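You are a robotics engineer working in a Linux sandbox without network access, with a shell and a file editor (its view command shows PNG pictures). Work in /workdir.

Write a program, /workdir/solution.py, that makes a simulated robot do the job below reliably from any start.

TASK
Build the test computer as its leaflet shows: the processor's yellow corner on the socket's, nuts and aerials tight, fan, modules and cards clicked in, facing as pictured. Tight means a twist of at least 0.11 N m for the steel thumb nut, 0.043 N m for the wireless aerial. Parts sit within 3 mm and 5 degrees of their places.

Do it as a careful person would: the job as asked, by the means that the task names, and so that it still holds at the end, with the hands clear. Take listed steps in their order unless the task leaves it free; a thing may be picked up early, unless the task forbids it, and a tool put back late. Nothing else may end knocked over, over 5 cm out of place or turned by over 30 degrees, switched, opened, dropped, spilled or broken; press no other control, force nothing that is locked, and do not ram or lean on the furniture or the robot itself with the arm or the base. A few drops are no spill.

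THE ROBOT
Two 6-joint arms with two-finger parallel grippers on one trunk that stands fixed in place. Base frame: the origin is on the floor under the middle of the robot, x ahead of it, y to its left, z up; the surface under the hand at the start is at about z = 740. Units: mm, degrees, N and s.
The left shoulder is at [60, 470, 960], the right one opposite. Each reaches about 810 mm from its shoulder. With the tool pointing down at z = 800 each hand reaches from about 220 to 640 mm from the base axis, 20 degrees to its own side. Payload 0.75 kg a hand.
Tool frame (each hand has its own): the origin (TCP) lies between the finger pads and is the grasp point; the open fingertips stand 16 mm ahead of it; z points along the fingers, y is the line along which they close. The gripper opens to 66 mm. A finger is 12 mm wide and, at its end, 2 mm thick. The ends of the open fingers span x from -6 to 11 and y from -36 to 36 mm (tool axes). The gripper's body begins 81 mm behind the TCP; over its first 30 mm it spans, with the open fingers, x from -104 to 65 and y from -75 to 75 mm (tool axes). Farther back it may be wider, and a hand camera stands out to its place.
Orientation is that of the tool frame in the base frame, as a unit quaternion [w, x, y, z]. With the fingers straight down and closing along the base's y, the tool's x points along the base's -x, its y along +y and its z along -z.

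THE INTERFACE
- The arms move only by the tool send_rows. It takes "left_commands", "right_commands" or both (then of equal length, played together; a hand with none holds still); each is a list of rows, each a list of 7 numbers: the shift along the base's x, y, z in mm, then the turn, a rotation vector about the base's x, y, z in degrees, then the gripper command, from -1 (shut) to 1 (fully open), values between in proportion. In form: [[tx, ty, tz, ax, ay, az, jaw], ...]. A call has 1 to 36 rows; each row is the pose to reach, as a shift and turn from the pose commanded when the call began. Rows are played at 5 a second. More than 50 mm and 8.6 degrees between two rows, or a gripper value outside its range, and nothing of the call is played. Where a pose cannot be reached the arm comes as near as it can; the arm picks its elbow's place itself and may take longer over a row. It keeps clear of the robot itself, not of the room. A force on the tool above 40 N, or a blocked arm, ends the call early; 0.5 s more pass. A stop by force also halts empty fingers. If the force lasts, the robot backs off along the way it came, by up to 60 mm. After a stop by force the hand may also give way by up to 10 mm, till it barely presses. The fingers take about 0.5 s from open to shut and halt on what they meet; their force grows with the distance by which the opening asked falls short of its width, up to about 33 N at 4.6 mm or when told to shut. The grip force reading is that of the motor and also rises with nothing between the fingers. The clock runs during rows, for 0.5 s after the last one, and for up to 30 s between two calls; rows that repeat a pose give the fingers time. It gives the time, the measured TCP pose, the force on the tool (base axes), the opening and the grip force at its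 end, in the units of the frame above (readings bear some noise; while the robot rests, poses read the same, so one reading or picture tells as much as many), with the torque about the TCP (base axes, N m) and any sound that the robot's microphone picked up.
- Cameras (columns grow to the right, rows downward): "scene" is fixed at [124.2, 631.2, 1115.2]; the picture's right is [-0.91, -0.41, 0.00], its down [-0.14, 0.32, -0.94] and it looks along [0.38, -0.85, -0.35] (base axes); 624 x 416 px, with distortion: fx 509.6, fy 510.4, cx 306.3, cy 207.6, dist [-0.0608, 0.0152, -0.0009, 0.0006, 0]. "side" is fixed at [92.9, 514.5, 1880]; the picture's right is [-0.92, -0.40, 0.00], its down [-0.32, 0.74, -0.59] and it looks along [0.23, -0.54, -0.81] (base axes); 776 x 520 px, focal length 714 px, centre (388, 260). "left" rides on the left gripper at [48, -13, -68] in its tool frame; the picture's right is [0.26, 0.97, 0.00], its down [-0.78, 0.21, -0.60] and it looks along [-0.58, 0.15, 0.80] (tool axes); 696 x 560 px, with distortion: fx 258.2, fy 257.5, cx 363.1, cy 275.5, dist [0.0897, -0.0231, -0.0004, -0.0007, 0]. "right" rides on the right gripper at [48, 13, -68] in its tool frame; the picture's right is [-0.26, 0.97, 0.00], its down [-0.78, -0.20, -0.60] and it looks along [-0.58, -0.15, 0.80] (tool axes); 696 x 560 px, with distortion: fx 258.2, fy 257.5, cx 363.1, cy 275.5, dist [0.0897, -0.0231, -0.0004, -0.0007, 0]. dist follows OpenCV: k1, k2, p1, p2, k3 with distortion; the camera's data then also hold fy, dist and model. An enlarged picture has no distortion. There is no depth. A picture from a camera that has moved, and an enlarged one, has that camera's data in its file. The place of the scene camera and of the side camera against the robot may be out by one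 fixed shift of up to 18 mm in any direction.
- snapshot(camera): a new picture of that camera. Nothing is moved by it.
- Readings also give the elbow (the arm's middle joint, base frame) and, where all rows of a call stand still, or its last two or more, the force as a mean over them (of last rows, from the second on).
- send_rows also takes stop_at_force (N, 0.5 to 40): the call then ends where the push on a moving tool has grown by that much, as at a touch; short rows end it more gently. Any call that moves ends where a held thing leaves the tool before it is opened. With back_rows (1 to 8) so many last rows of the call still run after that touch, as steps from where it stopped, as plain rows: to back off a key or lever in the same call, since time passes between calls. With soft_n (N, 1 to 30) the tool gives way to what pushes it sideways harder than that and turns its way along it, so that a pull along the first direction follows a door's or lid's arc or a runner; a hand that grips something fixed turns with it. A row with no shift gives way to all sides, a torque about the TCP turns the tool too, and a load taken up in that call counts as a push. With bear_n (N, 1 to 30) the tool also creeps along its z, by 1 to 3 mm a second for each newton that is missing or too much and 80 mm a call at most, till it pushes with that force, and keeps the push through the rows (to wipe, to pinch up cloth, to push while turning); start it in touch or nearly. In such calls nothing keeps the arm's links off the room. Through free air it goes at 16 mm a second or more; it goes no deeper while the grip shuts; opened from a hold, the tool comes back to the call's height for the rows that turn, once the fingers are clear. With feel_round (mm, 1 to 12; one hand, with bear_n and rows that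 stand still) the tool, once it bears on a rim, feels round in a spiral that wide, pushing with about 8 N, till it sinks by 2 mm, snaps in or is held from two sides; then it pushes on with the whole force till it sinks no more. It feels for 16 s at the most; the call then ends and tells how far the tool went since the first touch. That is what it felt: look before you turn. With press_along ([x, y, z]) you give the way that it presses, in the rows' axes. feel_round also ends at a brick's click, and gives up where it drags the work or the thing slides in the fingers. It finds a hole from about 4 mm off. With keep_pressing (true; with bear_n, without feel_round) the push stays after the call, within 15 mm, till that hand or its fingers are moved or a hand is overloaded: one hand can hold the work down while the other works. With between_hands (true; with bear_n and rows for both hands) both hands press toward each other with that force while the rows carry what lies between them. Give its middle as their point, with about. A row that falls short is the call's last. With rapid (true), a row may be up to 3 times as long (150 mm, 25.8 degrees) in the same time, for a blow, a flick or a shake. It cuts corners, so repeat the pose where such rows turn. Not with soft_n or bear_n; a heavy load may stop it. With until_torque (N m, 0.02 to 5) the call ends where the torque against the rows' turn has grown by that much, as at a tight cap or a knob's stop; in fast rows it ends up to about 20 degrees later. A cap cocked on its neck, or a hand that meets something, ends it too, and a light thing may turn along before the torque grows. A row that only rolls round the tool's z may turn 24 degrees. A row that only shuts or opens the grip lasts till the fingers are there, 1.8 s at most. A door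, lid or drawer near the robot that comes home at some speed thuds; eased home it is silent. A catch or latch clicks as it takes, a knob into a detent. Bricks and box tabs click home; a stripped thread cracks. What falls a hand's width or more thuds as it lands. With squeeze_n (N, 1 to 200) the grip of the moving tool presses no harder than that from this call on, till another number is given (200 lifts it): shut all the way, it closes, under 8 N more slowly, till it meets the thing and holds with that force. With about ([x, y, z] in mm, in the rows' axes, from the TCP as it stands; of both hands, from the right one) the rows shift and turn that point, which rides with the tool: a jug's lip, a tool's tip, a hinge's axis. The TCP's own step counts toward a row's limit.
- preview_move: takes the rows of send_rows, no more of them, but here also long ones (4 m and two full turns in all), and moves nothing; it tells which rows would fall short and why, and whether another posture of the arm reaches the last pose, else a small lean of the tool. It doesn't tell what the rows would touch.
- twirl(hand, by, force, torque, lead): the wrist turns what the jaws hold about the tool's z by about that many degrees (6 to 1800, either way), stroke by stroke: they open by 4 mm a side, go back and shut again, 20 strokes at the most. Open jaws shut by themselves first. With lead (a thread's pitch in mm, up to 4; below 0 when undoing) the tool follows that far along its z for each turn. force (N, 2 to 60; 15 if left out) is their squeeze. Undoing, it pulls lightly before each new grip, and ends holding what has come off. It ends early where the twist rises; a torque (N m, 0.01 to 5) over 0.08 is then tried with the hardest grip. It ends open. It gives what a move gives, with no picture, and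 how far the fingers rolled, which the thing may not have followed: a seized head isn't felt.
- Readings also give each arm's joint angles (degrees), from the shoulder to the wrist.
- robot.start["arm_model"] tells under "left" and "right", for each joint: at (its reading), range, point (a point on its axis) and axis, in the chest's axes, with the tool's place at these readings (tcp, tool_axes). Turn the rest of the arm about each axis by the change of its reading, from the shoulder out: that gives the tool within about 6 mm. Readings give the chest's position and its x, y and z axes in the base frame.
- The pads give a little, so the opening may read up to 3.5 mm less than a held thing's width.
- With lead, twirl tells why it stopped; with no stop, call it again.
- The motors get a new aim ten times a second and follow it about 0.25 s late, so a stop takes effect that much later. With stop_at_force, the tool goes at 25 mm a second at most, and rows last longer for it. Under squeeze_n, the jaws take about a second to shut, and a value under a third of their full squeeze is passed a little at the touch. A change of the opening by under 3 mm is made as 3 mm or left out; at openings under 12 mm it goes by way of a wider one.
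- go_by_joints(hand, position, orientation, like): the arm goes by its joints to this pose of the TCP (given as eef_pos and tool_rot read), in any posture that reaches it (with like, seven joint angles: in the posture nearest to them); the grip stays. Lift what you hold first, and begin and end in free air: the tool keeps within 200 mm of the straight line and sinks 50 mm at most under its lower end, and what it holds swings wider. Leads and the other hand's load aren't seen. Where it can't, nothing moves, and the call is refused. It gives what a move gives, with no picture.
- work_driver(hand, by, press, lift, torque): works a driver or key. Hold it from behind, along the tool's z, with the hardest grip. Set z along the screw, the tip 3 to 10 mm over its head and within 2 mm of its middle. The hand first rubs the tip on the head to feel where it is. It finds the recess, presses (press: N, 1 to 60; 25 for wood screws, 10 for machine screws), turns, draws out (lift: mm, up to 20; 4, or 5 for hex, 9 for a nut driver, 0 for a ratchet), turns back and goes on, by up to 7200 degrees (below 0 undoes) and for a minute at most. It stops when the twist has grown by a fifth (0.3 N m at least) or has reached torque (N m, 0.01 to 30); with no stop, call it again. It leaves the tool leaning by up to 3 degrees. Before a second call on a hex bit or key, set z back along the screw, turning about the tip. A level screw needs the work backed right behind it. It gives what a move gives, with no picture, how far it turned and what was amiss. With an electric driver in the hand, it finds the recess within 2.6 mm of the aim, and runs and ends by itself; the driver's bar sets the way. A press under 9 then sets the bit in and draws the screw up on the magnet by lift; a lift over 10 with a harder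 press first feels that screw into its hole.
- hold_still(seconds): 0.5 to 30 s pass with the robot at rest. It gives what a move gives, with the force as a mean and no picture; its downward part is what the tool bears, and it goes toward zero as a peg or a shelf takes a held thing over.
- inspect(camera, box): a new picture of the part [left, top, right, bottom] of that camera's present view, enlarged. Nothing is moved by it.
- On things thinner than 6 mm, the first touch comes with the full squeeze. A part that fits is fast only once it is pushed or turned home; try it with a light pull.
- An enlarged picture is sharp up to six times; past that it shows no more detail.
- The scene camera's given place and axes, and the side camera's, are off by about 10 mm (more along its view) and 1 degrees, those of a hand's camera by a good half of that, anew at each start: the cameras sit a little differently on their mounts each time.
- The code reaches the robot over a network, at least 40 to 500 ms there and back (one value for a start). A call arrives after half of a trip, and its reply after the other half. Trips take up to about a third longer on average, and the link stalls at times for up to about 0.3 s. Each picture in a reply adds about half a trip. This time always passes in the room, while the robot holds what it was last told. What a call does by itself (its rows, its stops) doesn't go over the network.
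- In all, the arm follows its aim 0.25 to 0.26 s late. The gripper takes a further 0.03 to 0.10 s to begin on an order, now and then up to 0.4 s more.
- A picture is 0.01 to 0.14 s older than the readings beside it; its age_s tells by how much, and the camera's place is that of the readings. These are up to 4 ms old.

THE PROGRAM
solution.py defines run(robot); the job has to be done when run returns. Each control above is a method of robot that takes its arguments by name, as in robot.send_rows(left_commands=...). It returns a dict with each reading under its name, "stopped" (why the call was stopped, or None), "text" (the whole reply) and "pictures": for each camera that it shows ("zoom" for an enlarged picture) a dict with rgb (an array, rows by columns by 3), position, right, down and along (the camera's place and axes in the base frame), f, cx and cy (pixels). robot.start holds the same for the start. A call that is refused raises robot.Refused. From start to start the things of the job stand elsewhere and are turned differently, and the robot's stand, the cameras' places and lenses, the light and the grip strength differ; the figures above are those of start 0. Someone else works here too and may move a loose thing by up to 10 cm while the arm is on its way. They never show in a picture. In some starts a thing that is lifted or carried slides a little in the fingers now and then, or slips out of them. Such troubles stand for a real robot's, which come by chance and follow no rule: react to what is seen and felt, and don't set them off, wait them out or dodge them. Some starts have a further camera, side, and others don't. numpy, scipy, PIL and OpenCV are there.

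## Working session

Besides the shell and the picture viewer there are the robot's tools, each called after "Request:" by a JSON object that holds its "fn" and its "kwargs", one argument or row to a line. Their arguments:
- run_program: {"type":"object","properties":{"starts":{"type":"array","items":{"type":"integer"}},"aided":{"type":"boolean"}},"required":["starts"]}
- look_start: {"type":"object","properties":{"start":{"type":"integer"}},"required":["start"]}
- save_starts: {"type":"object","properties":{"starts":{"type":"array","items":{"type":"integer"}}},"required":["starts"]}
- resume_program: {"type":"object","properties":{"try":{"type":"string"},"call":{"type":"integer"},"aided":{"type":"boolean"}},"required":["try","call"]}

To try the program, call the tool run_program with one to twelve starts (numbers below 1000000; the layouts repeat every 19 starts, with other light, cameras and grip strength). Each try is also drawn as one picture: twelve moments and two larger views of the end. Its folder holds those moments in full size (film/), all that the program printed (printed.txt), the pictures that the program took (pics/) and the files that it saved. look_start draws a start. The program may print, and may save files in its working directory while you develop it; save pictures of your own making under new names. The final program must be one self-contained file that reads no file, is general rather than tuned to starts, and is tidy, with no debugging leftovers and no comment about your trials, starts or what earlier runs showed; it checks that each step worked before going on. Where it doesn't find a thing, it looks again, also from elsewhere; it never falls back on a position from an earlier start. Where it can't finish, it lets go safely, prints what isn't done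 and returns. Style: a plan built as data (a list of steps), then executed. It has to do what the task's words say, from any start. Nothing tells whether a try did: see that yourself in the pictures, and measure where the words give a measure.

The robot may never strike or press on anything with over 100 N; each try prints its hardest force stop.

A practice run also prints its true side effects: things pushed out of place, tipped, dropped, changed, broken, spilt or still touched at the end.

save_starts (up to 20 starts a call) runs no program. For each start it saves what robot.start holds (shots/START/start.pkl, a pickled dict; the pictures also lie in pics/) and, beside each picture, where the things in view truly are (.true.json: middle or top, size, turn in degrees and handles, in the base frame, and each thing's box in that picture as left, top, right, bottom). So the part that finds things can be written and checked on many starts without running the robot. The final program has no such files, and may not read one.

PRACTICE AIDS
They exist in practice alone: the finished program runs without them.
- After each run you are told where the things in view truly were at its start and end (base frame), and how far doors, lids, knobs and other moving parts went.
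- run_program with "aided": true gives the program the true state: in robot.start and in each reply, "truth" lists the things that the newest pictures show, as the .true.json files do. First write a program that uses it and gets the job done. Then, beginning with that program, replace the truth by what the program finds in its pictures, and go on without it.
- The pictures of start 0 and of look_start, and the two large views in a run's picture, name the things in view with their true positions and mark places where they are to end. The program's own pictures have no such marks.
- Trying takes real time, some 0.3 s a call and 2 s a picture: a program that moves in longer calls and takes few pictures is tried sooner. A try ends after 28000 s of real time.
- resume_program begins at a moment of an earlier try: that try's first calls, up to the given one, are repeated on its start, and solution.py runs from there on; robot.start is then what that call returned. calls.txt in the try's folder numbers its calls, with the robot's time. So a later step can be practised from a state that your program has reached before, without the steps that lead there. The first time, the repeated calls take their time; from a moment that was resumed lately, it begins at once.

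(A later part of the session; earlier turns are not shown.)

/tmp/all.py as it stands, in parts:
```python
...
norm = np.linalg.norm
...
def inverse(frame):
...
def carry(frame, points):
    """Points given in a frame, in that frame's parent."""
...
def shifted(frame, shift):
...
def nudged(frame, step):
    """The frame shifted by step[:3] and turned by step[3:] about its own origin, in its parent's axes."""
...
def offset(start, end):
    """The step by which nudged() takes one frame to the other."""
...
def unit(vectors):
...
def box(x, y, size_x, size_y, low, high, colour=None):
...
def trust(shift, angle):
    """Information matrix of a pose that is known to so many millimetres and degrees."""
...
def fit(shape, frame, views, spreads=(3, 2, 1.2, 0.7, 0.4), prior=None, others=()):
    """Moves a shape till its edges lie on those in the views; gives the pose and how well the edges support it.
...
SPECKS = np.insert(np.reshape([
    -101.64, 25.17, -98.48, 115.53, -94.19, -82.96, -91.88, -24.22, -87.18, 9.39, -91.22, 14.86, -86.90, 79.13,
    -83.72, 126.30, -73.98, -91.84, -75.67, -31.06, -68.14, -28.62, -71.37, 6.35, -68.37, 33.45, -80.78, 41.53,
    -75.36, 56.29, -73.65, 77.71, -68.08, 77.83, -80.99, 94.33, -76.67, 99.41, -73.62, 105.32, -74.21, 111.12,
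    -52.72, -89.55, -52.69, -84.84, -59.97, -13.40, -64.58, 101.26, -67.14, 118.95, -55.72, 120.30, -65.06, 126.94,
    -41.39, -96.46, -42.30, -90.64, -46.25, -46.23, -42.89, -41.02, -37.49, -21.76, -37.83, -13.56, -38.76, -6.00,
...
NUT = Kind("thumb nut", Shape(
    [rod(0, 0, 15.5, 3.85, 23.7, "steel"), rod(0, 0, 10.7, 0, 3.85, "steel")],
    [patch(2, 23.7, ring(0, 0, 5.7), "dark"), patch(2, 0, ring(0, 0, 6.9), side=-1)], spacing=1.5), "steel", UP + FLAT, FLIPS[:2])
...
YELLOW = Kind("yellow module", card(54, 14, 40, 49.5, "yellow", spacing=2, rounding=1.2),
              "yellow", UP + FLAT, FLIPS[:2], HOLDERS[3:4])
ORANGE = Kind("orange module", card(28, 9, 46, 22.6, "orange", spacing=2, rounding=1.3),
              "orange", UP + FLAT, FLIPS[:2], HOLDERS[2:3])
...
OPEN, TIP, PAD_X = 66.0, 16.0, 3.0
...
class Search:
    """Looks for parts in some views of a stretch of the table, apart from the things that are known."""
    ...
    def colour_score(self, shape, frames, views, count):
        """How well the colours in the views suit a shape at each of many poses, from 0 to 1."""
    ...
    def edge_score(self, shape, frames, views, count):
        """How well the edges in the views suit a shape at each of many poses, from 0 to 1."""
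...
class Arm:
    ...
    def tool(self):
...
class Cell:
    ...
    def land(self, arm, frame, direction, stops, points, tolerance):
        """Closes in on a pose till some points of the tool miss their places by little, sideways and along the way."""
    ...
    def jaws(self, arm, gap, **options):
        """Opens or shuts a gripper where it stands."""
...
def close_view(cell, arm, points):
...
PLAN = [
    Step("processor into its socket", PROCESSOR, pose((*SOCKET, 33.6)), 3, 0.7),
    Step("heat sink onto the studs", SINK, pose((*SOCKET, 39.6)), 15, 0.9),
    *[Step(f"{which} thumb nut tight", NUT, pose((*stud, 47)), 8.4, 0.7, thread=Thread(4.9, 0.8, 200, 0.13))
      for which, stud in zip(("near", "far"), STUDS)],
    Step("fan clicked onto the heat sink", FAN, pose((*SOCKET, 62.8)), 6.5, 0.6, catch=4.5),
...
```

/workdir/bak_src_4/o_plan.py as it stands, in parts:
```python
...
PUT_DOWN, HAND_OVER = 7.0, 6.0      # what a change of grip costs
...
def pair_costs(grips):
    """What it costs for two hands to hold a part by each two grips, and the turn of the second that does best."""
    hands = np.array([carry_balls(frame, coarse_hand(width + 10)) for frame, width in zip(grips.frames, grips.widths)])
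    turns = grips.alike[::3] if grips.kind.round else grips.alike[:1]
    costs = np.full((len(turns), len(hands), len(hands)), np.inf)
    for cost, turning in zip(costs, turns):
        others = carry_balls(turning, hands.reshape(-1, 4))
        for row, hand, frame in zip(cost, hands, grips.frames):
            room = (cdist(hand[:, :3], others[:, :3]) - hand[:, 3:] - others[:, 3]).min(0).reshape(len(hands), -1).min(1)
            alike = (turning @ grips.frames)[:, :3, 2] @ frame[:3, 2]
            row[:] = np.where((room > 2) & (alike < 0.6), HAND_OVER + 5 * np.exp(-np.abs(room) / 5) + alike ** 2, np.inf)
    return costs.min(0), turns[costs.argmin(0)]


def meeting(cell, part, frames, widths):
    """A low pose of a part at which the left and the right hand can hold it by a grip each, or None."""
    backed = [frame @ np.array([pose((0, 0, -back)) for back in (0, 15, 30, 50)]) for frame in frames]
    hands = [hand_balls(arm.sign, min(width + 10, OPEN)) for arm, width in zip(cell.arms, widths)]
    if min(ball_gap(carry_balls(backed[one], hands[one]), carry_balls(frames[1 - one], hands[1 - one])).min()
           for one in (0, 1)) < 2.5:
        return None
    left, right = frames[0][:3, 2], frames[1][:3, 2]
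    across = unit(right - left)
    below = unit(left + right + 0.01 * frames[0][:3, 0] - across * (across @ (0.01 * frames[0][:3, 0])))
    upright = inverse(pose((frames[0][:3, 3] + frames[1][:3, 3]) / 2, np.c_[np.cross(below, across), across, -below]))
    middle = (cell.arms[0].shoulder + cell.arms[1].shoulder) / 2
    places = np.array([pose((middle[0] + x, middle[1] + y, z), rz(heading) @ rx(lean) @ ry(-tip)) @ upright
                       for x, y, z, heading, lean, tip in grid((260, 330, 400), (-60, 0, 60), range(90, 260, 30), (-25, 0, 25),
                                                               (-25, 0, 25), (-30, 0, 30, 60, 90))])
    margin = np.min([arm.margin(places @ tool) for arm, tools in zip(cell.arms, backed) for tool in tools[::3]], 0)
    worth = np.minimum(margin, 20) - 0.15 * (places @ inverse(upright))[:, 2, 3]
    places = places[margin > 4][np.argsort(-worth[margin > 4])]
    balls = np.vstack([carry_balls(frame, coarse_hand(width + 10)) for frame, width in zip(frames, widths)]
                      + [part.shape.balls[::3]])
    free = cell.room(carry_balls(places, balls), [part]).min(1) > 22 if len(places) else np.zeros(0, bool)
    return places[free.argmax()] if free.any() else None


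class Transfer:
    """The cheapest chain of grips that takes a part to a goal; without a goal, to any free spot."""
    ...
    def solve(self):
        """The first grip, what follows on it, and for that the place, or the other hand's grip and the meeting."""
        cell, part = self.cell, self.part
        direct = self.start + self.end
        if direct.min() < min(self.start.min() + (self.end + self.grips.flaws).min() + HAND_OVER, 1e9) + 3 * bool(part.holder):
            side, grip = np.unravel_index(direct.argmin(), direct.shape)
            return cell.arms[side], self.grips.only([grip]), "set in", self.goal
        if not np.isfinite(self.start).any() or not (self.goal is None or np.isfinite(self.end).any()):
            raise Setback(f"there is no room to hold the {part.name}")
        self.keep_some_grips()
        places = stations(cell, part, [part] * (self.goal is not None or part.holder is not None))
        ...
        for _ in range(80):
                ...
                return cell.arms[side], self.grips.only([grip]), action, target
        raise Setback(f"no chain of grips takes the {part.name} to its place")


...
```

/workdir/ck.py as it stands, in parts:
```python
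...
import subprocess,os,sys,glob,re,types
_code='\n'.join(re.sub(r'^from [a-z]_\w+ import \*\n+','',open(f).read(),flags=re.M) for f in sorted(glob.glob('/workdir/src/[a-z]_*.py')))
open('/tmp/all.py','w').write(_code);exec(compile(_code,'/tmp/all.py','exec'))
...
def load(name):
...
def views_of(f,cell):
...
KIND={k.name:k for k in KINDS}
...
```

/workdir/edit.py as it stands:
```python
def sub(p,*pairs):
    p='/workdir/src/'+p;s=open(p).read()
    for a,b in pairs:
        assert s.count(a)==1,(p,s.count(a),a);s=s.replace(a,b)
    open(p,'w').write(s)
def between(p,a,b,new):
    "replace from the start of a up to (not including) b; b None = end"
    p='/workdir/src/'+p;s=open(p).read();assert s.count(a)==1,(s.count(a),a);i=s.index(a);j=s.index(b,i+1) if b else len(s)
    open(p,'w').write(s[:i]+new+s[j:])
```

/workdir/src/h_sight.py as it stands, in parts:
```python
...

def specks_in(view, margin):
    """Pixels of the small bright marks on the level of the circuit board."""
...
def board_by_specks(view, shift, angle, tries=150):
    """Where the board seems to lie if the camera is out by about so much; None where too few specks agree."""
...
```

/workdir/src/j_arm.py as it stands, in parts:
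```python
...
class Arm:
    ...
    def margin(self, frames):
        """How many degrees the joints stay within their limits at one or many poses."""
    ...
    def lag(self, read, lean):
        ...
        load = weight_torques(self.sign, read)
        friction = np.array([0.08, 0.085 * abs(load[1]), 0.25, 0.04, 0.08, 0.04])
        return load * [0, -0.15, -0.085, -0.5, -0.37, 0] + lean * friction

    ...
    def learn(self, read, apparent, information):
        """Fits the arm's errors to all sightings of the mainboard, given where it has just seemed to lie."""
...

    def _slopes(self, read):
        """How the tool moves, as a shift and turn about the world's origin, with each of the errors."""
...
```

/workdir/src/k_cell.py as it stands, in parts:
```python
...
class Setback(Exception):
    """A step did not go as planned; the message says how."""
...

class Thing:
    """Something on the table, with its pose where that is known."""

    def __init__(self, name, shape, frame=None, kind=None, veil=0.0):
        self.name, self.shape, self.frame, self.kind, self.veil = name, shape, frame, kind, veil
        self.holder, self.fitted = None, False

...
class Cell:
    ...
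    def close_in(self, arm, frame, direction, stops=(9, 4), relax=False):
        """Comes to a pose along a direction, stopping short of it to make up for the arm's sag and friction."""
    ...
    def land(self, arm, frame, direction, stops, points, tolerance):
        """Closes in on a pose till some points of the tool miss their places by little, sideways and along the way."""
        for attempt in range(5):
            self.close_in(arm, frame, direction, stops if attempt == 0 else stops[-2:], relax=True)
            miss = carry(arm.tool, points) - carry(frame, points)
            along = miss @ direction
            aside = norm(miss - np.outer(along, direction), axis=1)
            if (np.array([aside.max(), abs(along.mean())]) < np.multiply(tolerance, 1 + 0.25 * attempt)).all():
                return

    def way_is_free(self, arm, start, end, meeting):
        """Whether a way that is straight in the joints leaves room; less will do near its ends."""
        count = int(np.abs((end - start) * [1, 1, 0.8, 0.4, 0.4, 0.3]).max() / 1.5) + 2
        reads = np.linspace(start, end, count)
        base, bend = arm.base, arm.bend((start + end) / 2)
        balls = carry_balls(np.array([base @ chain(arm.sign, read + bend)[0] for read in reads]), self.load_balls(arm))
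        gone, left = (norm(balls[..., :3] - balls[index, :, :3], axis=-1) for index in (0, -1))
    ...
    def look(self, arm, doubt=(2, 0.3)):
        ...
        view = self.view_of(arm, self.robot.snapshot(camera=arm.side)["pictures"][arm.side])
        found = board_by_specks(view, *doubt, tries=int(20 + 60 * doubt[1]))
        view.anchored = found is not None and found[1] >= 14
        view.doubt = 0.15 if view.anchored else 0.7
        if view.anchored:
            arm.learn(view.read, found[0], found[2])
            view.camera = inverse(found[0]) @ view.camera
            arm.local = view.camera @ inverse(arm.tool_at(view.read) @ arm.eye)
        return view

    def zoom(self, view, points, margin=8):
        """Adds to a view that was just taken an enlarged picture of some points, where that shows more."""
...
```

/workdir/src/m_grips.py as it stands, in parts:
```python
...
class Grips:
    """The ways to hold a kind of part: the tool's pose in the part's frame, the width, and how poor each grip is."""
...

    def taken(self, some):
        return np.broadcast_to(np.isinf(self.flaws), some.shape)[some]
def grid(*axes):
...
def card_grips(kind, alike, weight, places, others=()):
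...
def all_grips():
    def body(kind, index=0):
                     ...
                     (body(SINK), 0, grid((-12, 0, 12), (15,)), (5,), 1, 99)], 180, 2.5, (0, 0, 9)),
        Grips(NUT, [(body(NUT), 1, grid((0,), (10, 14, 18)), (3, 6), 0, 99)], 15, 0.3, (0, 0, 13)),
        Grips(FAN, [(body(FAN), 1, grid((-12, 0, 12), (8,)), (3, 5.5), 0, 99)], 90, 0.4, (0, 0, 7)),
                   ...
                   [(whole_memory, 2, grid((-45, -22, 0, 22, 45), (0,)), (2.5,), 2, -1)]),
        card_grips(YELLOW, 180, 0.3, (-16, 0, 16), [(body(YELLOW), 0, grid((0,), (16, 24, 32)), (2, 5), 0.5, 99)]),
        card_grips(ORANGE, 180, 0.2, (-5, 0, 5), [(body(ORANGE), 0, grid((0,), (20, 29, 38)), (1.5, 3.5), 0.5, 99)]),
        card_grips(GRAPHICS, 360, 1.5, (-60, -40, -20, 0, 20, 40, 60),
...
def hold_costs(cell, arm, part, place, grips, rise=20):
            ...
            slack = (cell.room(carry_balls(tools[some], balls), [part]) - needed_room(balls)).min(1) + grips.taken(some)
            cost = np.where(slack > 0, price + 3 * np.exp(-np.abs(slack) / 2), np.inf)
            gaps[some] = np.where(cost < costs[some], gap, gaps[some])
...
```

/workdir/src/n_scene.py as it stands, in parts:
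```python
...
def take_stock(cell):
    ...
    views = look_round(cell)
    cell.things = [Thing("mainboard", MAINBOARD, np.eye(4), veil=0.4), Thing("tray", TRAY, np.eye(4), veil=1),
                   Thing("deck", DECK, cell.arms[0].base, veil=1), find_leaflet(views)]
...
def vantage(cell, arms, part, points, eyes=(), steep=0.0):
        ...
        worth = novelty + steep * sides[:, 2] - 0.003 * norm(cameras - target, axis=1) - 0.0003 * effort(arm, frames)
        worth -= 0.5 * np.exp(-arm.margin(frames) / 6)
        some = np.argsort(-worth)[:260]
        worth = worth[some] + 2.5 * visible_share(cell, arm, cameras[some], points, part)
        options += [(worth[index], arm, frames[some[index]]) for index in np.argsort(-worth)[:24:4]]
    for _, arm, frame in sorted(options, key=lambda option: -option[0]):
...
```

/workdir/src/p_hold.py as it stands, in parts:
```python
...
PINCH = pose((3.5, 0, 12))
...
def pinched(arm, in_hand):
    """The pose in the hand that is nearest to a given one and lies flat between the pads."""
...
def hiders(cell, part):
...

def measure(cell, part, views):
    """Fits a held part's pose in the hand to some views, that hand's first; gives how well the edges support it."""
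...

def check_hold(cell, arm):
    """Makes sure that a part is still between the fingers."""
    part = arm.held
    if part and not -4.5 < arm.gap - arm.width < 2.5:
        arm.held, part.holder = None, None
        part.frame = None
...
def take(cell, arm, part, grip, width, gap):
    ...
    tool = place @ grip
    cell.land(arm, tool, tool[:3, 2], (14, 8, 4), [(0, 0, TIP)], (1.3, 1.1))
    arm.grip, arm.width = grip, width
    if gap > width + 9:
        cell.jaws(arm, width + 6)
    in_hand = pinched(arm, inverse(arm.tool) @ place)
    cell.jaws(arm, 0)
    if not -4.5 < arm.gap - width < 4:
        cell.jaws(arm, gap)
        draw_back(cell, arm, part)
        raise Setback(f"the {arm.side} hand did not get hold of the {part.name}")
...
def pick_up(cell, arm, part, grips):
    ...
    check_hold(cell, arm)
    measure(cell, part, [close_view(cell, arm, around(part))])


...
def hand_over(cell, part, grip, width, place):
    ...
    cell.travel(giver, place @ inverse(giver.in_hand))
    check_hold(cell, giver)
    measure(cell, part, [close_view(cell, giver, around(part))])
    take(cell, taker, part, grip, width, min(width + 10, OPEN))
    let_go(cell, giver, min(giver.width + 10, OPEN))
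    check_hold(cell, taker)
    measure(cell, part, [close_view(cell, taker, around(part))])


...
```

```bash
cd /workdir && cat > /tmp/e1.py <<'E'
import sys;sys.path.insert(0,'/workdir')
from edit import *
sub('j_arm.py',("[0.08, 0.085 * abs(load[1]), 0.25, 0.04, 0.08, 0.04]","[0.13, 0.1 * abs(load[1]), 0.3, 0.04, 0.08, 0.04]"),
    ("[0, -0.15, -0.085, -0.5, -0.37, 0]","[0, -0.142, -0.105, -0.5, -0.37, 0]"),
('''    def _slopes(self, read):''','''    def rebase(self, change):
        """Carries what is known of the arm over into a new frame of the world."""
        self.rough_base = nudged(change @ nudged(self.rough_base, self.errors[:6]), -self.errors[:6])
        self.sightings = [(read, change @ tool, weight) for read, tool, weight in self.sightings]

    def _slopes(self, read):'''))
sub('h_sight.py',('''def specks_in(view''','''def specks_in_sight(cameras):
    """How many specks lie near enough, and ahead of the fingers, for one or many poses of a hand's camera."""
    rays = SPECKS - cameras[..., None, :3, 3]
    x, y, z = np.moveaxis(rays @ cameras[..., :3, :3], -1, 0)
    return ((np.abs(x) < 1.1 * z) & (np.abs(y + 0.35 * z) < 0.65 * z) & ((rays ** 2).sum(-1) < -520 * rays[..., 2])).sum(-1)


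def specks_in(view'''))
sub('k_cell.py',
('''class Thing:
''','''class NoRoom(Setback):
    """No hand can get at a part."""


class Thing:
'''),
('''        """Closes in on a pose till some points of the tool miss their places by little, sideways and along the way."""
        for attempt in range(5):
            self.close_in(arm, frame, direction, stops if attempt == 0 else stops[-2:], relax=True)
            miss = carry(arm.tool, points) - carry(frame, points)
            along = miss @ direction
            aside = norm(miss - np.outer(along, direction), axis=1)
            if (np.array([aside.max(), abs(along.mean())]) < np.multiply(tolerance, 1 + 0.25 * attempt)).all():
                return
''','''        """Closes in on a pose till some points of the tool miss their places by little, sideways and along the way.

        Gives whether they came near; if not, something is in the way.
        """
        blocked = 0
        for attempt in range(5):
            self.close_in(arm, frame, direction, stops if attempt == 0 else stops[-2:], relax=True)
            miss = carry(arm.tool, points) - carry(frame, points)
            along = miss @ direction
            miss = np.array([norm(miss - np.outer(along, direction), axis=1).max(), abs(along.mean())])
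            blocked += miss.max() > 3
            if (miss < np.multiply(tolerance, 1 + 0.25 * attempt)).all() or blocked > 1:
                break
        return miss.max() < 3
'''),
('''        if view.anchored:
            arm.learn(view.read, found[0], found[2])
            view.camera = inverse(found[0]) @ view.camera
            arm.local''','''        if view.anchored:
            view.camera = inverse(found[0]) @ view.camera
            arm.learn(view.read, self.follow_board(found[0]) @ found[0], found[2])
            arm.local'''),
('''        found = board_by_specks(view, *doubt, tries=int(20 + 60 * doubt[1]))
''','''        found = board_by_specks(view, *doubt, tries=int(20 + 60 * doubt[1]))
        if (found is None or found[1] < 14) and specks_in_sight(view.camera) > 40:
            found = board_by_specks(view, doubt[0] + 6, doubt[1] + 0.7, tries=80)
'''),
('''    def zoom(self''','''    def follow_board(self, apparent):
        """Where the mainboard has slid, moves the world's frame with it; gives that change of frame."""
        slide = offset(np.eye(4), apparent) * [1, 1, 0, 0, 0, 1]
        if norm(slide * [1, 1, 0, 0, 0, 2]) < 2 or not any(thing.fitted for thing in self.things):
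            return np.eye(4)
        change = inverse(nudged(np.eye(4), slide))
        for thing in self.things:
            if thing.frame is not None and not thing.fitted:
                thing.frame = change @ thing.frame
        for arm in self.arms:
            arm.rebase(change)
        return change

    def zoom(self'''),
('''kind=None, veil=0.0):
        self.name, self.shape, self.frame, self.kind, self.veil = name, shape, frame, kind, veil
        self.holder, self.fitted = None, False''','''kind=None, veil=0.0, fitted=False):
        self.name, self.shape, self.frame, self.kind, self.veil = name, shape, frame, kind, veil
        self.holder, self.fitted = None, fitted     # a thing that is fitted moves with the mainboard'''))
sub('n_scene.py',('np.eye(4), veil=0.4), Thing("tray"','np.eye(4), veil=0.4, fitted=True),\n                   Thing("tray"'),
('''        worth -= 0.5 * np.exp(-arm.margin(frames) / 6)
''','''        worth -= 0.5 * np.exp(-arm.margin(frames) / 6)
        if part.holder:
            worth += np.minimum(specks_in_sight(frames @ arm.eye), 50) / 60
'''))
sub('m_grips.py',("cost = np.where(slack > 0, price + 3 * np.exp(-np.abs(slack) / 2), np.inf)",
 "cost = np.where(slack > -2.5, price + 3 * np.exp(-np.maximum(slack, -3) / 2) + 12 * (slack < 0), np.inf)"),
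('''    def taken(self, some):''','''    def shun(self, frame):
        """Makes the grips that are like one that has failed cost more."""
        unlike = norm((self.alike[:, None] @ self.frames - frame)[..., :3, :] * [15, 15, 15, 1], axis=(2, 3)).min(0)
        self.flaws = self.flaws + 4 * np.exp(-(unlike / 9) ** 2)

    def taken(self, some):'''),
("""card_grips(YELLOW, 180, 0.3, (-16, 0, 16), [(body(YELLOW), 0, grid((0,), (16, 24, 32)), (2, 5), 0.5, 99)]),""",
"""card_grips(YELLOW, 180, 0.3, (-16, 0, 16), [(body(YELLOW), 0, grid((0,), (16, 24, 32)), (2, 5), 0.5, 99),
                                                    (box(0, 0, 49, 14, 0, 40)[0], 2, grid((0,), (0,)), (3,), 2, -1)]),"""),
("""[(body(ORANGE), 0, grid((0,), (20, 29, 38)), (1.5, 3.5), 0.5, 99)]),""",
"""[(body(ORANGE), 0, grid((0,), (20, 29, 38)), (1.5, 3.5), 0.5, 99),
                                                  (box(0, 0, 22, 9, 0, 46)[0], 2, grid((0,), (0,)), (2.5,), 2, -1)]),"""),
("""Grips(NUT, [(body(NUT), 1, grid((0,), (10, 14, 18)), (3, 6), 0, 99)], 15, 0.3, (0, 0, 13)),""",
"""Grips(NUT, [(body(NUT), 1, grid((0,), (10, 14, 18)), (3, 6), 0, 99),
                    (box(0, 0, 11, 11, 0, 23.7)[0], 2, grid((0,), (0,)), (3,), 2, 99)], 15, 0.3, (0, 0, 13)),"""))
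sub('o_plan.py',("np.where((room > 2) & (alike < 0.6), HAND_OVER + 5 * np.exp(-np.abs(room) / 5) + alike ** 2, np.inf)",
  "np.where((room > 3) & (alike < 0.6), HAND_OVER + 8 * np.exp(-np.abs(room) / 6) + alike ** 2, np.inf)"),
  ("for one in (0, 1)) < 2.5:","for one in (0, 1)) < 5.5:"),
  ('raise Setback(f"there is no room to hold','raise NoRoom(f"there is no room to hold'),
  ('raise Setback(f"no chain of grips','raise NoRoom(f"no chain of grips'))
E
./py /tmp/e1.py; cat > t.py <<'E'
from ck import *
import time
for ck,kind,i in (('033_start9/ck_0334',NUT,3),('033_start0/ck_0171',NUT,2),('033_start0/ck_0450',NUT,3)):
  cell=load(ck)
  for part in [t for t in cell.things if t.kind is kind and not t.fitted]:
    t0=time.time();T=Transfer(cell,part,PLAN[i].place);T.links=None
    a,g,act,tg=T.solve();print(ck,part.middle,a.side,act,f'{time.time()-t0:.1f}s',T.links and (T.links[0],[(l[0],l[2]) for l in T.links[1]]),g.widths)
print({k.name:len(g.frames) for k,g in cell.grips.items()})
E
./py t.py
```

```text
033_start9/ck_0334 [-181.67  260.45    7.64] left put down 6.4s (np.float64(16.56656218586941), [(np.int64(0), 'put down'), (np.int64(0), 'set in')]) [23.7]
033_start0/ck_0171 [149.77   4.11   7.84] right put down 8.3s (np.float64(17.122411863774875), [(np.int64(1), 'put down'), (np.int64(1), 'set in')]) [15.5]
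033_start0/ck_0171 [102.46 225.87  19.36] left put down 4.1s (np.float64(26.959315532334635), [(np.int64(0), 'put down'), (np.int64(1), 'set in')]) [15.5]
033_start0/ck_0450 [102.46 225.87  19.36] left hand over 5.1s (np.float64(27.37842145845078), [(np.int64(0), 'hand over'), (np.int64(1), 'set in')]) [15.5]
{'processor': 380, 'heat sink': 620, 'thumb nut': 504, 'fan': 432, 'aerial': 342, 'memory stick': 1184, 'yellow module': 936, 'orange module': 936, 'graphics card': 1162, 'sound card': 848}
```

```bash
cd /workdir && cat > /tmp/e2.py <<'E'
import sys;sys.path.insert(0,'/workdir')
from edit import *
between('p_hold.py','def measure(cell','def check_hold','''def spread_between(shape, one, other):
    """How far the corners of a shape lie apart at two poses, at the most."""
    return norm(carry(one, shape.corners) - carry(other, shape.corners), axis=1).max()


def measure(cell, part, views):
    """Fits a held part's pose in the hand to some views, that hand's first; gives how well the edges support it."""
    arm, shape, random = part.holder, part.shape, np.random.default_rng(0)
    pinch, expected = arm.tool @ PINCH, arm.tool @ pinched(arm, arm.in_hand)
    slopes = block_diag(pinch[:3, :3].T, pinch[:3, :3].T)
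    slopes[:3, 3:] = pinch[:3, :3].T @ np.radians(np.cross(np.eye(3), pinch[:3, 3] - expected[:3, 3])).T
    belief = slopes.T @ trust((4, 0.3, 4), (1.5, 8, 1.5)) @ slopes
    sharp, own, others = [view.close or view for view in views], views[0].doubt, hiders(cell, part)
    for view, enlarged in zip(views, sharp):
        enlarged.doubt = 0.1 if view.arm is arm else np.hypot(own, view.doubt)
    search = Search(views, [], [], (0, 0), (5, 5))

    def slid(starts, count, spreads):
        """The likeliest of many poses that lie slid between the pads from some poses."""
        slides = random.normal(size=(count, 6)) * [1, 0, 1, 0, 2, 0] * np.resize(spreads, (count, 1))
        slides = np.array([pinch @ nudged(np.eye(4), slide) for slide in slides]) @ inverse(pinch)
        frames = (slides[:, None] @ starts).reshape(-1, 4, 4)
        return frames[np.argsort(-search.edge_score(shape, frames, sharp, 100))]

    def best_of(starts):
        fits = [fit(shape, start, sharp, (1.2, 0.8, 0.5, 0.3, 0.25), (expected, belief), others) for start in starts]
        return max(fits, key=lambda found: found[1] - 0.02 * np.tanh(spread_between(shape, found[0], expected) / 5) / len(views))
    starts = [slid(start[None], 60, 0.8)[0] for start in slid(expected[None], 4000, (1.5, 3, 4, 7))[:8]]
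    frame, support = best_of([expected, *starts])
    sight = unit(frame[:3, 3] - views[0].camera[:3, 3])
    for _ in range(2):
        frame, support = best_of([shifted(frame, step * sight) for step in (-3, -1.5, 0, 1.5, 3)])
    arm.in_hand, part.frame = inverse(arm.tool) @ frame, frame
    return support


def around(part, frame=None):
    """Points that frame a part in a picture."""
    shape = part.shape
    return carry(part.frame if frame is None else frame, shape.middle + 1.2 * (shape.corners - shape.middle))


def gauge(cell, part, watcher=None):
    """Sees how a part lies in the hand, again if it has slid; the other hand may watch from the side."""
    check_hold(cell, part.holder)
    for _ in range(2):
        before = part.frame
        measure(cell, part, [close_view(cell, arm, around(part)) for arm in (part.holder, watcher) if arm])
        if spread_between(part.shape, before, part.frame) < 4:
            break


''')
sub('p_hold.py',
('''    cell.land(arm, tool, tool[:3, 2], (14, 8, 4), [(0, 0, TIP)], (1.3, 1.1))
    arm.grip, arm.width = grip, width
    if gap > width + 9:
        cell.jaws(arm, width + 6)
    in_hand = pinched(arm, inverse(arm.tool) @ place)
    cell.jaws(arm, 0)
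    if not -4.5 < arm.gap - width < 4:
        cell.jaws(arm, gap)
''','''    landed = cell.land(arm, tool, tool[:3, 2], (14, 8, 4), [(0, 0, TIP)], (1.3, 1.1))
    arm.grip, arm.width = grip, width
    if landed and gap > width + 9:
        cell.jaws(arm, width + 6)
    in_hand = pinched(arm, inverse(arm.tool) @ place)
    if landed:
        cell.jaws(arm, 0)
    if not (landed and -4.5 < arm.gap - width < 4):
        cell.grips[part.kind].shun(grip)
        cell.jaws(arm, gap)
'''),
('''    check_hold(cell, arm)
    measure(cell, part, [close_view(cell, arm, around(part))])


def carry_over''','''    gauge(cell, part)


def carry_over'''),
('''    measure(cell, part, [close_view(cell, arm, around(part))])
    cell.close_in''','''    gauge(cell, part)
    cell.close_in'''),
('''    check_hold(cell, giver)
    measure(cell, part, [close_view(cell, giver, around(part))])
''','''    gauge(cell, part)
'''),
('''    check_hold(cell, taker)
    measure(cell, part, [close_view(cell, taker, around(part))])
''','''    gauge(cell, part)
'''))
E
./py /tmp/e2.py; cat > tmeasure.py <<'E'
"replay saved in-hand measurements with made-up slides: tmeasure.py rundir [n]"
from ck import *
import time
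run=sys.argv[1];cell=load(run+'/ck_');rng=np.random.default_rng(1)
for f in sorted(glob.glob(f'runs/{run}/dbg/*_hand.pkl'))[int(sys.argv[2]) if len(sys.argv)>2 else 0:]:
    out=[];ref=None;t0=time.time()
    for k in range(4):
        vs,d=views_of(f[5:-4],cell);arm=vs[0].arm;kind=KIND[d['kind']]
        part=Thing(kind.name,kind.shape,d['tool']@d['in_hand'],kind);part.holder=arm;arm.grip=d['grip']
        class A: pass
        a=A();a.tool=d['tool'];a.grip=d['grip'];a.in_hand=d['in_hand'] if k==0 else PINCH@nudged(np.eye(4),rng.normal(size=6)*[3,0,4,0,6,0])@inverse(PINCH)@ref
        part.holder=a;vs[0].arm=a;hiders=lambda c,p:d['others']
        s=measure(cell,part,vs)
        if k==0: ref=a.in_hand;out.append(f'{s:.2f} ch {spread_between(kind.shape,ref,d["in_hand"]):.1f} |')
        else: out.append(f'{spread_between(kind.shape,ref,a.in_hand):.1f}({s:.2f})')
    print(f[-13:-9],d['kind'][:8],len(vs),*out,f'{(time.time()-t0)/4:.1f}s')
E
./py tmeasure.py 033_start0
```

```text
0101 processo 1 0.74 ch 0.6 | 0.1(0.74) 0.2(0.74) 0.1(0.74) 0.7s
0107 processo 2 0.68 ch 0.9 | 0.5(0.66) 0.0(0.68) 0.0(0.68) 1.2s
0144 heat sin 1 0.58 ch 3.7 | 5.2(0.54) 0.7(0.57) 12.7(0.60) 1.0s
0149 heat sin 2 0.51 ch 2.9 | 0.0(0.51) 0.0(0.51) 0.1(0.51) 1.9s
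0192 thumb nu 1 0.59 ch 1.0 | 0.1(0.59) 0.2(0.59) 0.3(0.59) 0.7s
0196 thumb nu 1 0.64 ch 0.9 | 0.0(0.64) 0.3(0.64) 0.4(0.64) 0.7s
0228 thumb nu 1 0.65 ch 0.9 | 0.3(0.65) 0.2(0.66) 0.7(0.65) 0.7s
0259 thumb nu 1 0.65 ch 1.1 | 0.1(0.65) 0.0(0.65) 0.3(0.65) 0.7s
0292 thumb nu 1 0.63 ch 3.4 | 0.0(0.63) 0.2(0.63) 0.3(0.63) 0.7s
0318 thumb nu 1 0.69 ch 3.8 | 0.3(0.69) 0.2(0.69) 0.1(0.69) 0.6s
0327 thumb nu 2 0.56 ch 1.0 | 0.3(0.56) 0.1(0.57) 0.3(0.56) 1.1s
0477 thumb nu 1 0.54 ch 0.7 | 5.9(0.41) 5.0(0.40) 0.1(0.54) 0.7s
0483 thumb nu 1 0.61 ch 1.0 | 5.0(0.47) 5.2(0.46) 5.8(0.48) 0.6s
0498 thumb nu 1 0.74 ch 1.9 | 0.3(0.74) 0.1(0.74) 0.2(0.74) 0.6s
0506 thumb nu 2 0.66 ch 1.3 | 0.1(0.66) 0.1(0.66) 0.0(0.66) 1.1s
0769 fan 1 0.84 ch 0.7 | 0.5(0.84) 0.4(0.84) 0.2(0.84) 0.8s
0776 fan 2 0.84 ch 1.2 | 0.0(0.84) 0.0(0.84) 0.0(0.84) 1.3s
0813 memory s 1 0.69 ch 0.9 | 0.5(0.69) 9.0(0.68) 0.3(0.69) 0.8s
0820 memory s 2 0.61 ch 1.5 | 0.2(0.61) 0.0(0.62) 0.3(0.61) 1.5s
0854 memory s 1 0.71 ch 6.8 | 7.7(0.70) 2.5(0.72) 1.5(0.71) 0.8s
0859 memory s 2 0.62 ch 7.6 | 0.1(0.61) 0.1(0.62) 0.0(0.62) 1.5s
0899 orange m 1 0.59 ch 3.4 | 4.2(0.58) 4.2(0.63) 3.3(0.65) 0.6s
0905 orange m 2 0.64 ch 1.4 | 0.2(0.65) 0.2(0.65) 0.4(0.65) 1.1s
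0928 orange m 2 0.62 ch 3.9 | 4.9(0.60) 0.1(0.61) 1.0(0.62) 1.1s
```

```bash
cd /workdir && cat > /tmp/e3.py <<'E'
import sys;sys.path.insert(0,'/workdir')
from edit import *
between('p_hold.py','    def best_of(starts)','    arm.in_hand, part.frame = inverse(arm.tool) @ frame','''    def worth(found):
        change = np.tanh(spread_between(shape, found[0], expected) / 5) * (0.02 if len(views) > 1 else 0.1)
        return found[1] * (0.15 + search.colour_score(shape, found[0][None], sharp, 900)[0]) * (1 - change)

    def best_of(starts):
        return max((fit(shape, start, sharp, (1.2, 0.8, 0.5, 0.3, 0.25), (expected, belief), others) for start in starts), key=worth)
    starts = []
    for start in slid(expected[None], 4000, (1.5, 3, 4, 7))[:150]:
        if len(starts) < 10 and all(spread_between(shape, start, other) > 3 for other in starts):
            starts.append(start)
    frame, support = best_of([expected] + [slid(start[None], 60, 0.6)[0] for start in starts])
    sight = unit(frame[:3, 3] - views[0].camera[:3, 3])
    for _ in range(2):
        frame, support = best_of([shifted(frame, step * sight) for step in (-3, -1.5, 0, 1.5, 3)])
''')
sub('p_hold.py',("search = Search(views, [], [], (0, 0), (5, 5))","search = Search(sharp, [], [], (0, 0), (5, 5))"))
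E
./py /tmp/e3.py; ./py tmeasure.py 033_start0;  ./py tmeasure.py 033_start9
```

```text
0101 processo 1 0.74 ch 0.5 | 0.1(0.74) 0.2(0.74) 0.1(0.74) 0.6s
0107 processo 2 0.66 ch 0.9 | 0.4(0.68) 0.4(0.68) 0.5(0.68) 1.1s
0144 heat sin 1 0.58 ch 3.7 | 0.9(0.57) 0.6(0.57) 5.0(0.50) 0.9s
0149 heat sin 2 0.51 ch 2.9 | 1.9(0.50) 1.9(0.50) 0.1(0.51) 1.8s
0192 thumb nu 1 0.59 ch 1.0 | 0.1(0.59) 0.2(0.59) 0.3(0.59) 0.7s
0196 thumb nu 1 0.63 ch 1.0 | 0.1(0.64) 0.3(0.64) 0.4(0.64) 0.8s
0228 thumb nu 1 0.65 ch 0.9 | 0.3(0.65) 0.2(0.66) 0.7(0.65) 0.7s
0259 thumb nu 1 0.65 ch 1.0 | 0.1(0.65) 0.1(0.65) 0.3(0.65) 0.7s
0292 thumb nu 1 0.63 ch 3.4 | 0.0(0.63) 0.2(0.63) 0.3(0.63) 0.7s
0318 thumb nu 1 0.69 ch 3.8 | 0.3(0.69) 0.1(0.69) 0.1(0.69) 0.6s
0327 thumb nu 2 0.56 ch 1.0 | 0.3(0.56) 0.1(0.56) 0.3(0.56) 1.0s
0477 thumb nu 1 0.54 ch 0.6 | 0.3(0.55) 0.3(0.54) 0.1(0.54) 0.7s
0483 thumb nu 1 0.61 ch 0.9 | 0.2(0.61) 0.2(0.61) 5.9(0.48) 0.6s
0498 thumb nu 1 0.74 ch 1.9 | 0.3(0.74) 0.1(0.74) 0.2(0.74) 0.6s
0506 thumb nu 2 0.66 ch 1.3 | 0.1(0.66) 0.1(0.66) 0.1(0.66) 0.8s
0769 fan 1 0.84 ch 0.8 | 0.5(0.84) 0.5(0.84) 0.2(0.84) 0.8s
0776 fan 2 0.83 ch 1.2 | 0.0(0.84) 0.0(0.84) 0.0(0.84) 1.3s
0813 memory s 1 0.69 ch 0.9 | 0.4(0.68) 0.2(0.68) 0.3(0.69) 0.9s
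0820 memory s 2 0.61 ch 1.5 | 0.2(0.62) 0.0(0.61) 0.3(0.61) 1.5s
0854 memory s 1 0.71 ch 6.8 | 2.9(0.71) 2.3(0.72) 2.0(0.71) 0.9s
0859 memory s 2 0.61 ch 7.1 | 0.6(0.62) 0.6(0.62) 0.0(0.61) 1.6s
0899 orange m 1 0.65 ch 1.1 | 3.8(0.58) 0.2(0.65) 0.2(0.65) 0.7s
0905 orange m 2 0.64 ch 1.4 | 0.1(0.65) 0.2(0.65) 0.4(0.65) 1.1s
0928 orange m 2 0.59 ch 5.3 | 0.7(0.58) 0.6(0.58) 0.5(0.60) 1.2s
0082 processo 1 0.69 ch 1.4 | 0.1(0.69) 0.1(0.69) 0.3(0.69) 0.6s
0088 processo 2 0.60 ch 2.4 | 0.1(0.60) 0.1(0.60) 0.1(0.59) 1.1s
0133 heat sin 1 0.55 ch 1.2 | 0.3(0.55) 0.1(0.55) 0.0(0.55) 1.1s
0140 heat sin 2 0.53 ch 1.8 | 0.1(0.53) 1.0(0.54) 0.3(0.53) 1.9s
0188 thumb nu 1 0.66 ch 2.2 | 0.1(0.66) 0.2(0.66) 0.6(0.65) 0.5s
0191 thumb nu 1 0.64 ch 1.0 | 0.1(0.64) 0.3(0.64) 0.3(0.65) 0.6s
0205 thumb nu 1 0.71 ch 0.6 | 0.4(0.72) 0.2(0.71) 0.8(0.72) 0.5s
0212 thumb nu 2 0.57 ch 0.5 | 0.2(0.57) 0.0(0.58) 0.1(0.57) 0.9s
```

```bash
cd /workdir && awk -F'[][]' '($2>=776 && $2<=796)||($2>=820 && $2<=836)||($2>=859 && $2<=880)' runs/033_start0/log.txt | cut -c1-150; grep -h -B6 -A2 snap runs/0[23]*/log.txt | grep -v '^\[[78]' | cut -c1-160 | head -50
```

```text
[776]   measure fan sup 0.84 gap 51.1 change [ 0.37 -0.98 -0.44 -0.05 -0.    0.02] doubt [0.15, 0.15]
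[783]   land 7 calls [ 0.16 -0.16  0.78  0.05 -0.02 -0.08]
[784]     press 3 0N [-0.16 -0.74  5.28] F [-0.87 -1.29  0.9 ]
[785]     press 3 0N [-0.59 -1.32  3.12] F [-0.92 -0.97  1.91]
[786]     press 4 4N [-0.79 -1.08  1.01] F [0.59 0.12 8.75]
[787]     press 4 8N [-0.85 -1.12  0.58] F [ 2.1   1.18 13.72]
[788]     press 4 12N [-0.91 -1.25  0.2 ] F [ 3.46  0.07 15.2 ]
[789]    >> send_rows heard: snap
[789]     press 4 16N [-1.08 -1.29 -1.23] F [ 9.74  5.95 17.2 ]
[790]     press 4 10N [-0.69 -1.   -0.99] F [-2.1 -2.7  1.8]
[796]   seat fan 0.84 [-0.35 -1.14 -0.05 -0.02 -0.09 -1.09]
[796] STEP 5 left memory stick clicked in sim 1521s
[820]   measure memory stick sup 0.61 gap 5.8 change [ 0.61 -0.62 -0.2  -0.77 -0.31  0.  ] doubt [0.1, 0.7]
[823]   land 3 calls [ 0.64 -0.52  0.28  0.04 -0.04 -0.03]
[824]     press 3 0N [ 1.52 -0.33  6.52] F [-0.51 -1.03  2.11]
[825]     press 3 0N [ 1.41 -0.43  6.02] F [-1.7  -2.47  3.19]
[826]     press 3 2N [ 1.51 -0.43  5.12] F [-3.79 -5.53  4.81]
[827]     press 4 4N [ 1.4  -0.43  5.02] F [-0.29 -1.15  7.06]
[828]     press 4 8N [-0.37 -0.48  3.6 ] F [ 0.41 -1.26 10.81]
[829]     press 4 12N [-0.87 -0.36  2.2 ] F [ 2.87 -0.27 15.63]
[830]    >> send_rows heard: snap
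[830]     press 4 16N [-1.82 -0.26 -0.42] F [ 4.16 -0.02 19.03]
[831]     press 4 10N [-0.64 -0.31 -0.34] F [-5.8 -7.4  2.4]
[836]   seat memory stick 0.62 [-0.5  -1.09  0.01 -1.63 -0.06 -0.17]
[836] STEP 6 right memory stick clicked in sim 1593s
[859]   measure memory stick sup 0.66 gap 5.8 change [ 0.29  0.2   5.75 -2.55  1.38  1.09] doubt [0.1, 0.15]
[867]   land 8 calls [ 0.09  0.13  0.1  -0.01  0.05  0.12]
[868]     press 3 0N [0.51 0.   6.21] F [-0.43 -0.32  2.48]
[869]     press 3 0N [ 0.41 -0.08  5.81] F [-1.73 -1.37  4.07]
[870]     press 3 2N [ 0.59 -0.09  4.62] F [-1.73 -1.23  6.19]
[871]     press 4 4N [ 0.69 -0.09  4.52] F [-0.55 -0.32  8.75]
[872]     press 4 8N [ 0.3  -0.34  3.12] F [-2.64 -1.73 11.07]
[873]    >> send_rows heard: snap
[873]     press 4 12N [ 0.11 -0.34 -0.38] F [-1.7  -0.94 14.31]
[874]     press 4 7N [-0.08 -0.16 -0.38] F [-0.5  0.5  5.9]
[880]   seat memory stick 0.74 [-0.28 -0.83 -0.16 -1.23  0.    0.09]
[880] STEP 7 orange module clicked in sim 1655s
[127]    >> send_rows right joints allow a turn about the tool's z of: [140.0, -210.0]
[127]   push 3 [ 1.54  0.65  4.17 -0.02 -0.21  0.11] F [-0.33 -0.52 14.54] T [-0.05  0.09 -0.05] gap 7.8
[128]    >> send_rows right joints allow a turn about the tool's z of: [140.0, -210.0]
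[128]   push 6 [ 1.5   0.83  3.88  0.1  -0.33 -0.01] F [ 1.19  0.57 15.97] T [-0.09  0.09  0.04] gap 7.8
[129]    >> send_rows right joints allow a turn about the tool's z of: [140.0, -210.0]
[129]   push 10 [ 0.7   0.62  1.99 -0.12 -0.32 -0.  ] F [-1.23 -0.57 17.86] T [ 0.03  0.04 -0.07] gap 7.8
[130]    >> send_rows right joints allow a turn about the tool's z of: [140.0, -210.0] / heard: snap
[130]   push 15 [-0.44  0.45 -1.11 -0.23 -0.1   0.  ] F [ 3.68  2.75 17.38] T [ 0.01  0.15 -0.01] gap 7.8
[131]    >> send_rows right joints allow a turn about the tool's z of: [140.0, -210.0]
--
[164]    >> send_rows right joints allow a turn about the tool's z of: [200.0, -140.0]
[165]    >> send_rows right joints allow a turn about the tool's z of: [200.0, -140.0]
[166]    >> send_rows right joints allow a turn about the tool's z of: [200.0, -140.0]
[166]   at entry [ 0.08 -0.65 -0.3  -0.29  0.12 -0.21] F [-0.24 -0.99  1.22] T [-0.1   0.05  0.03]
[167]    >> send_rows right joints allow a turn about the tool's z of: [200.0, -140.0]
[167]   lowered [-0.69  0.51  4.71 -0.2   0.04 -0.12] F [-1.85 -2.57 10.02] T [-0.17  0.17 -0.01]
[168]    >> send_rows right joints allow a turn about the tool's z of: [200.0, -140.0] / heard: snap
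[168]   push 3 [-0.86  0.38  0.93  0.04 -0.04 -0.19] F [-1.84 -2.49  8.38] T [ 0.12 -0.08  0.03] gap 7.8
[169]    >> send_rows right joints allow a turn about the tool's z of: [200.0, -140.0]
--
--
--
```

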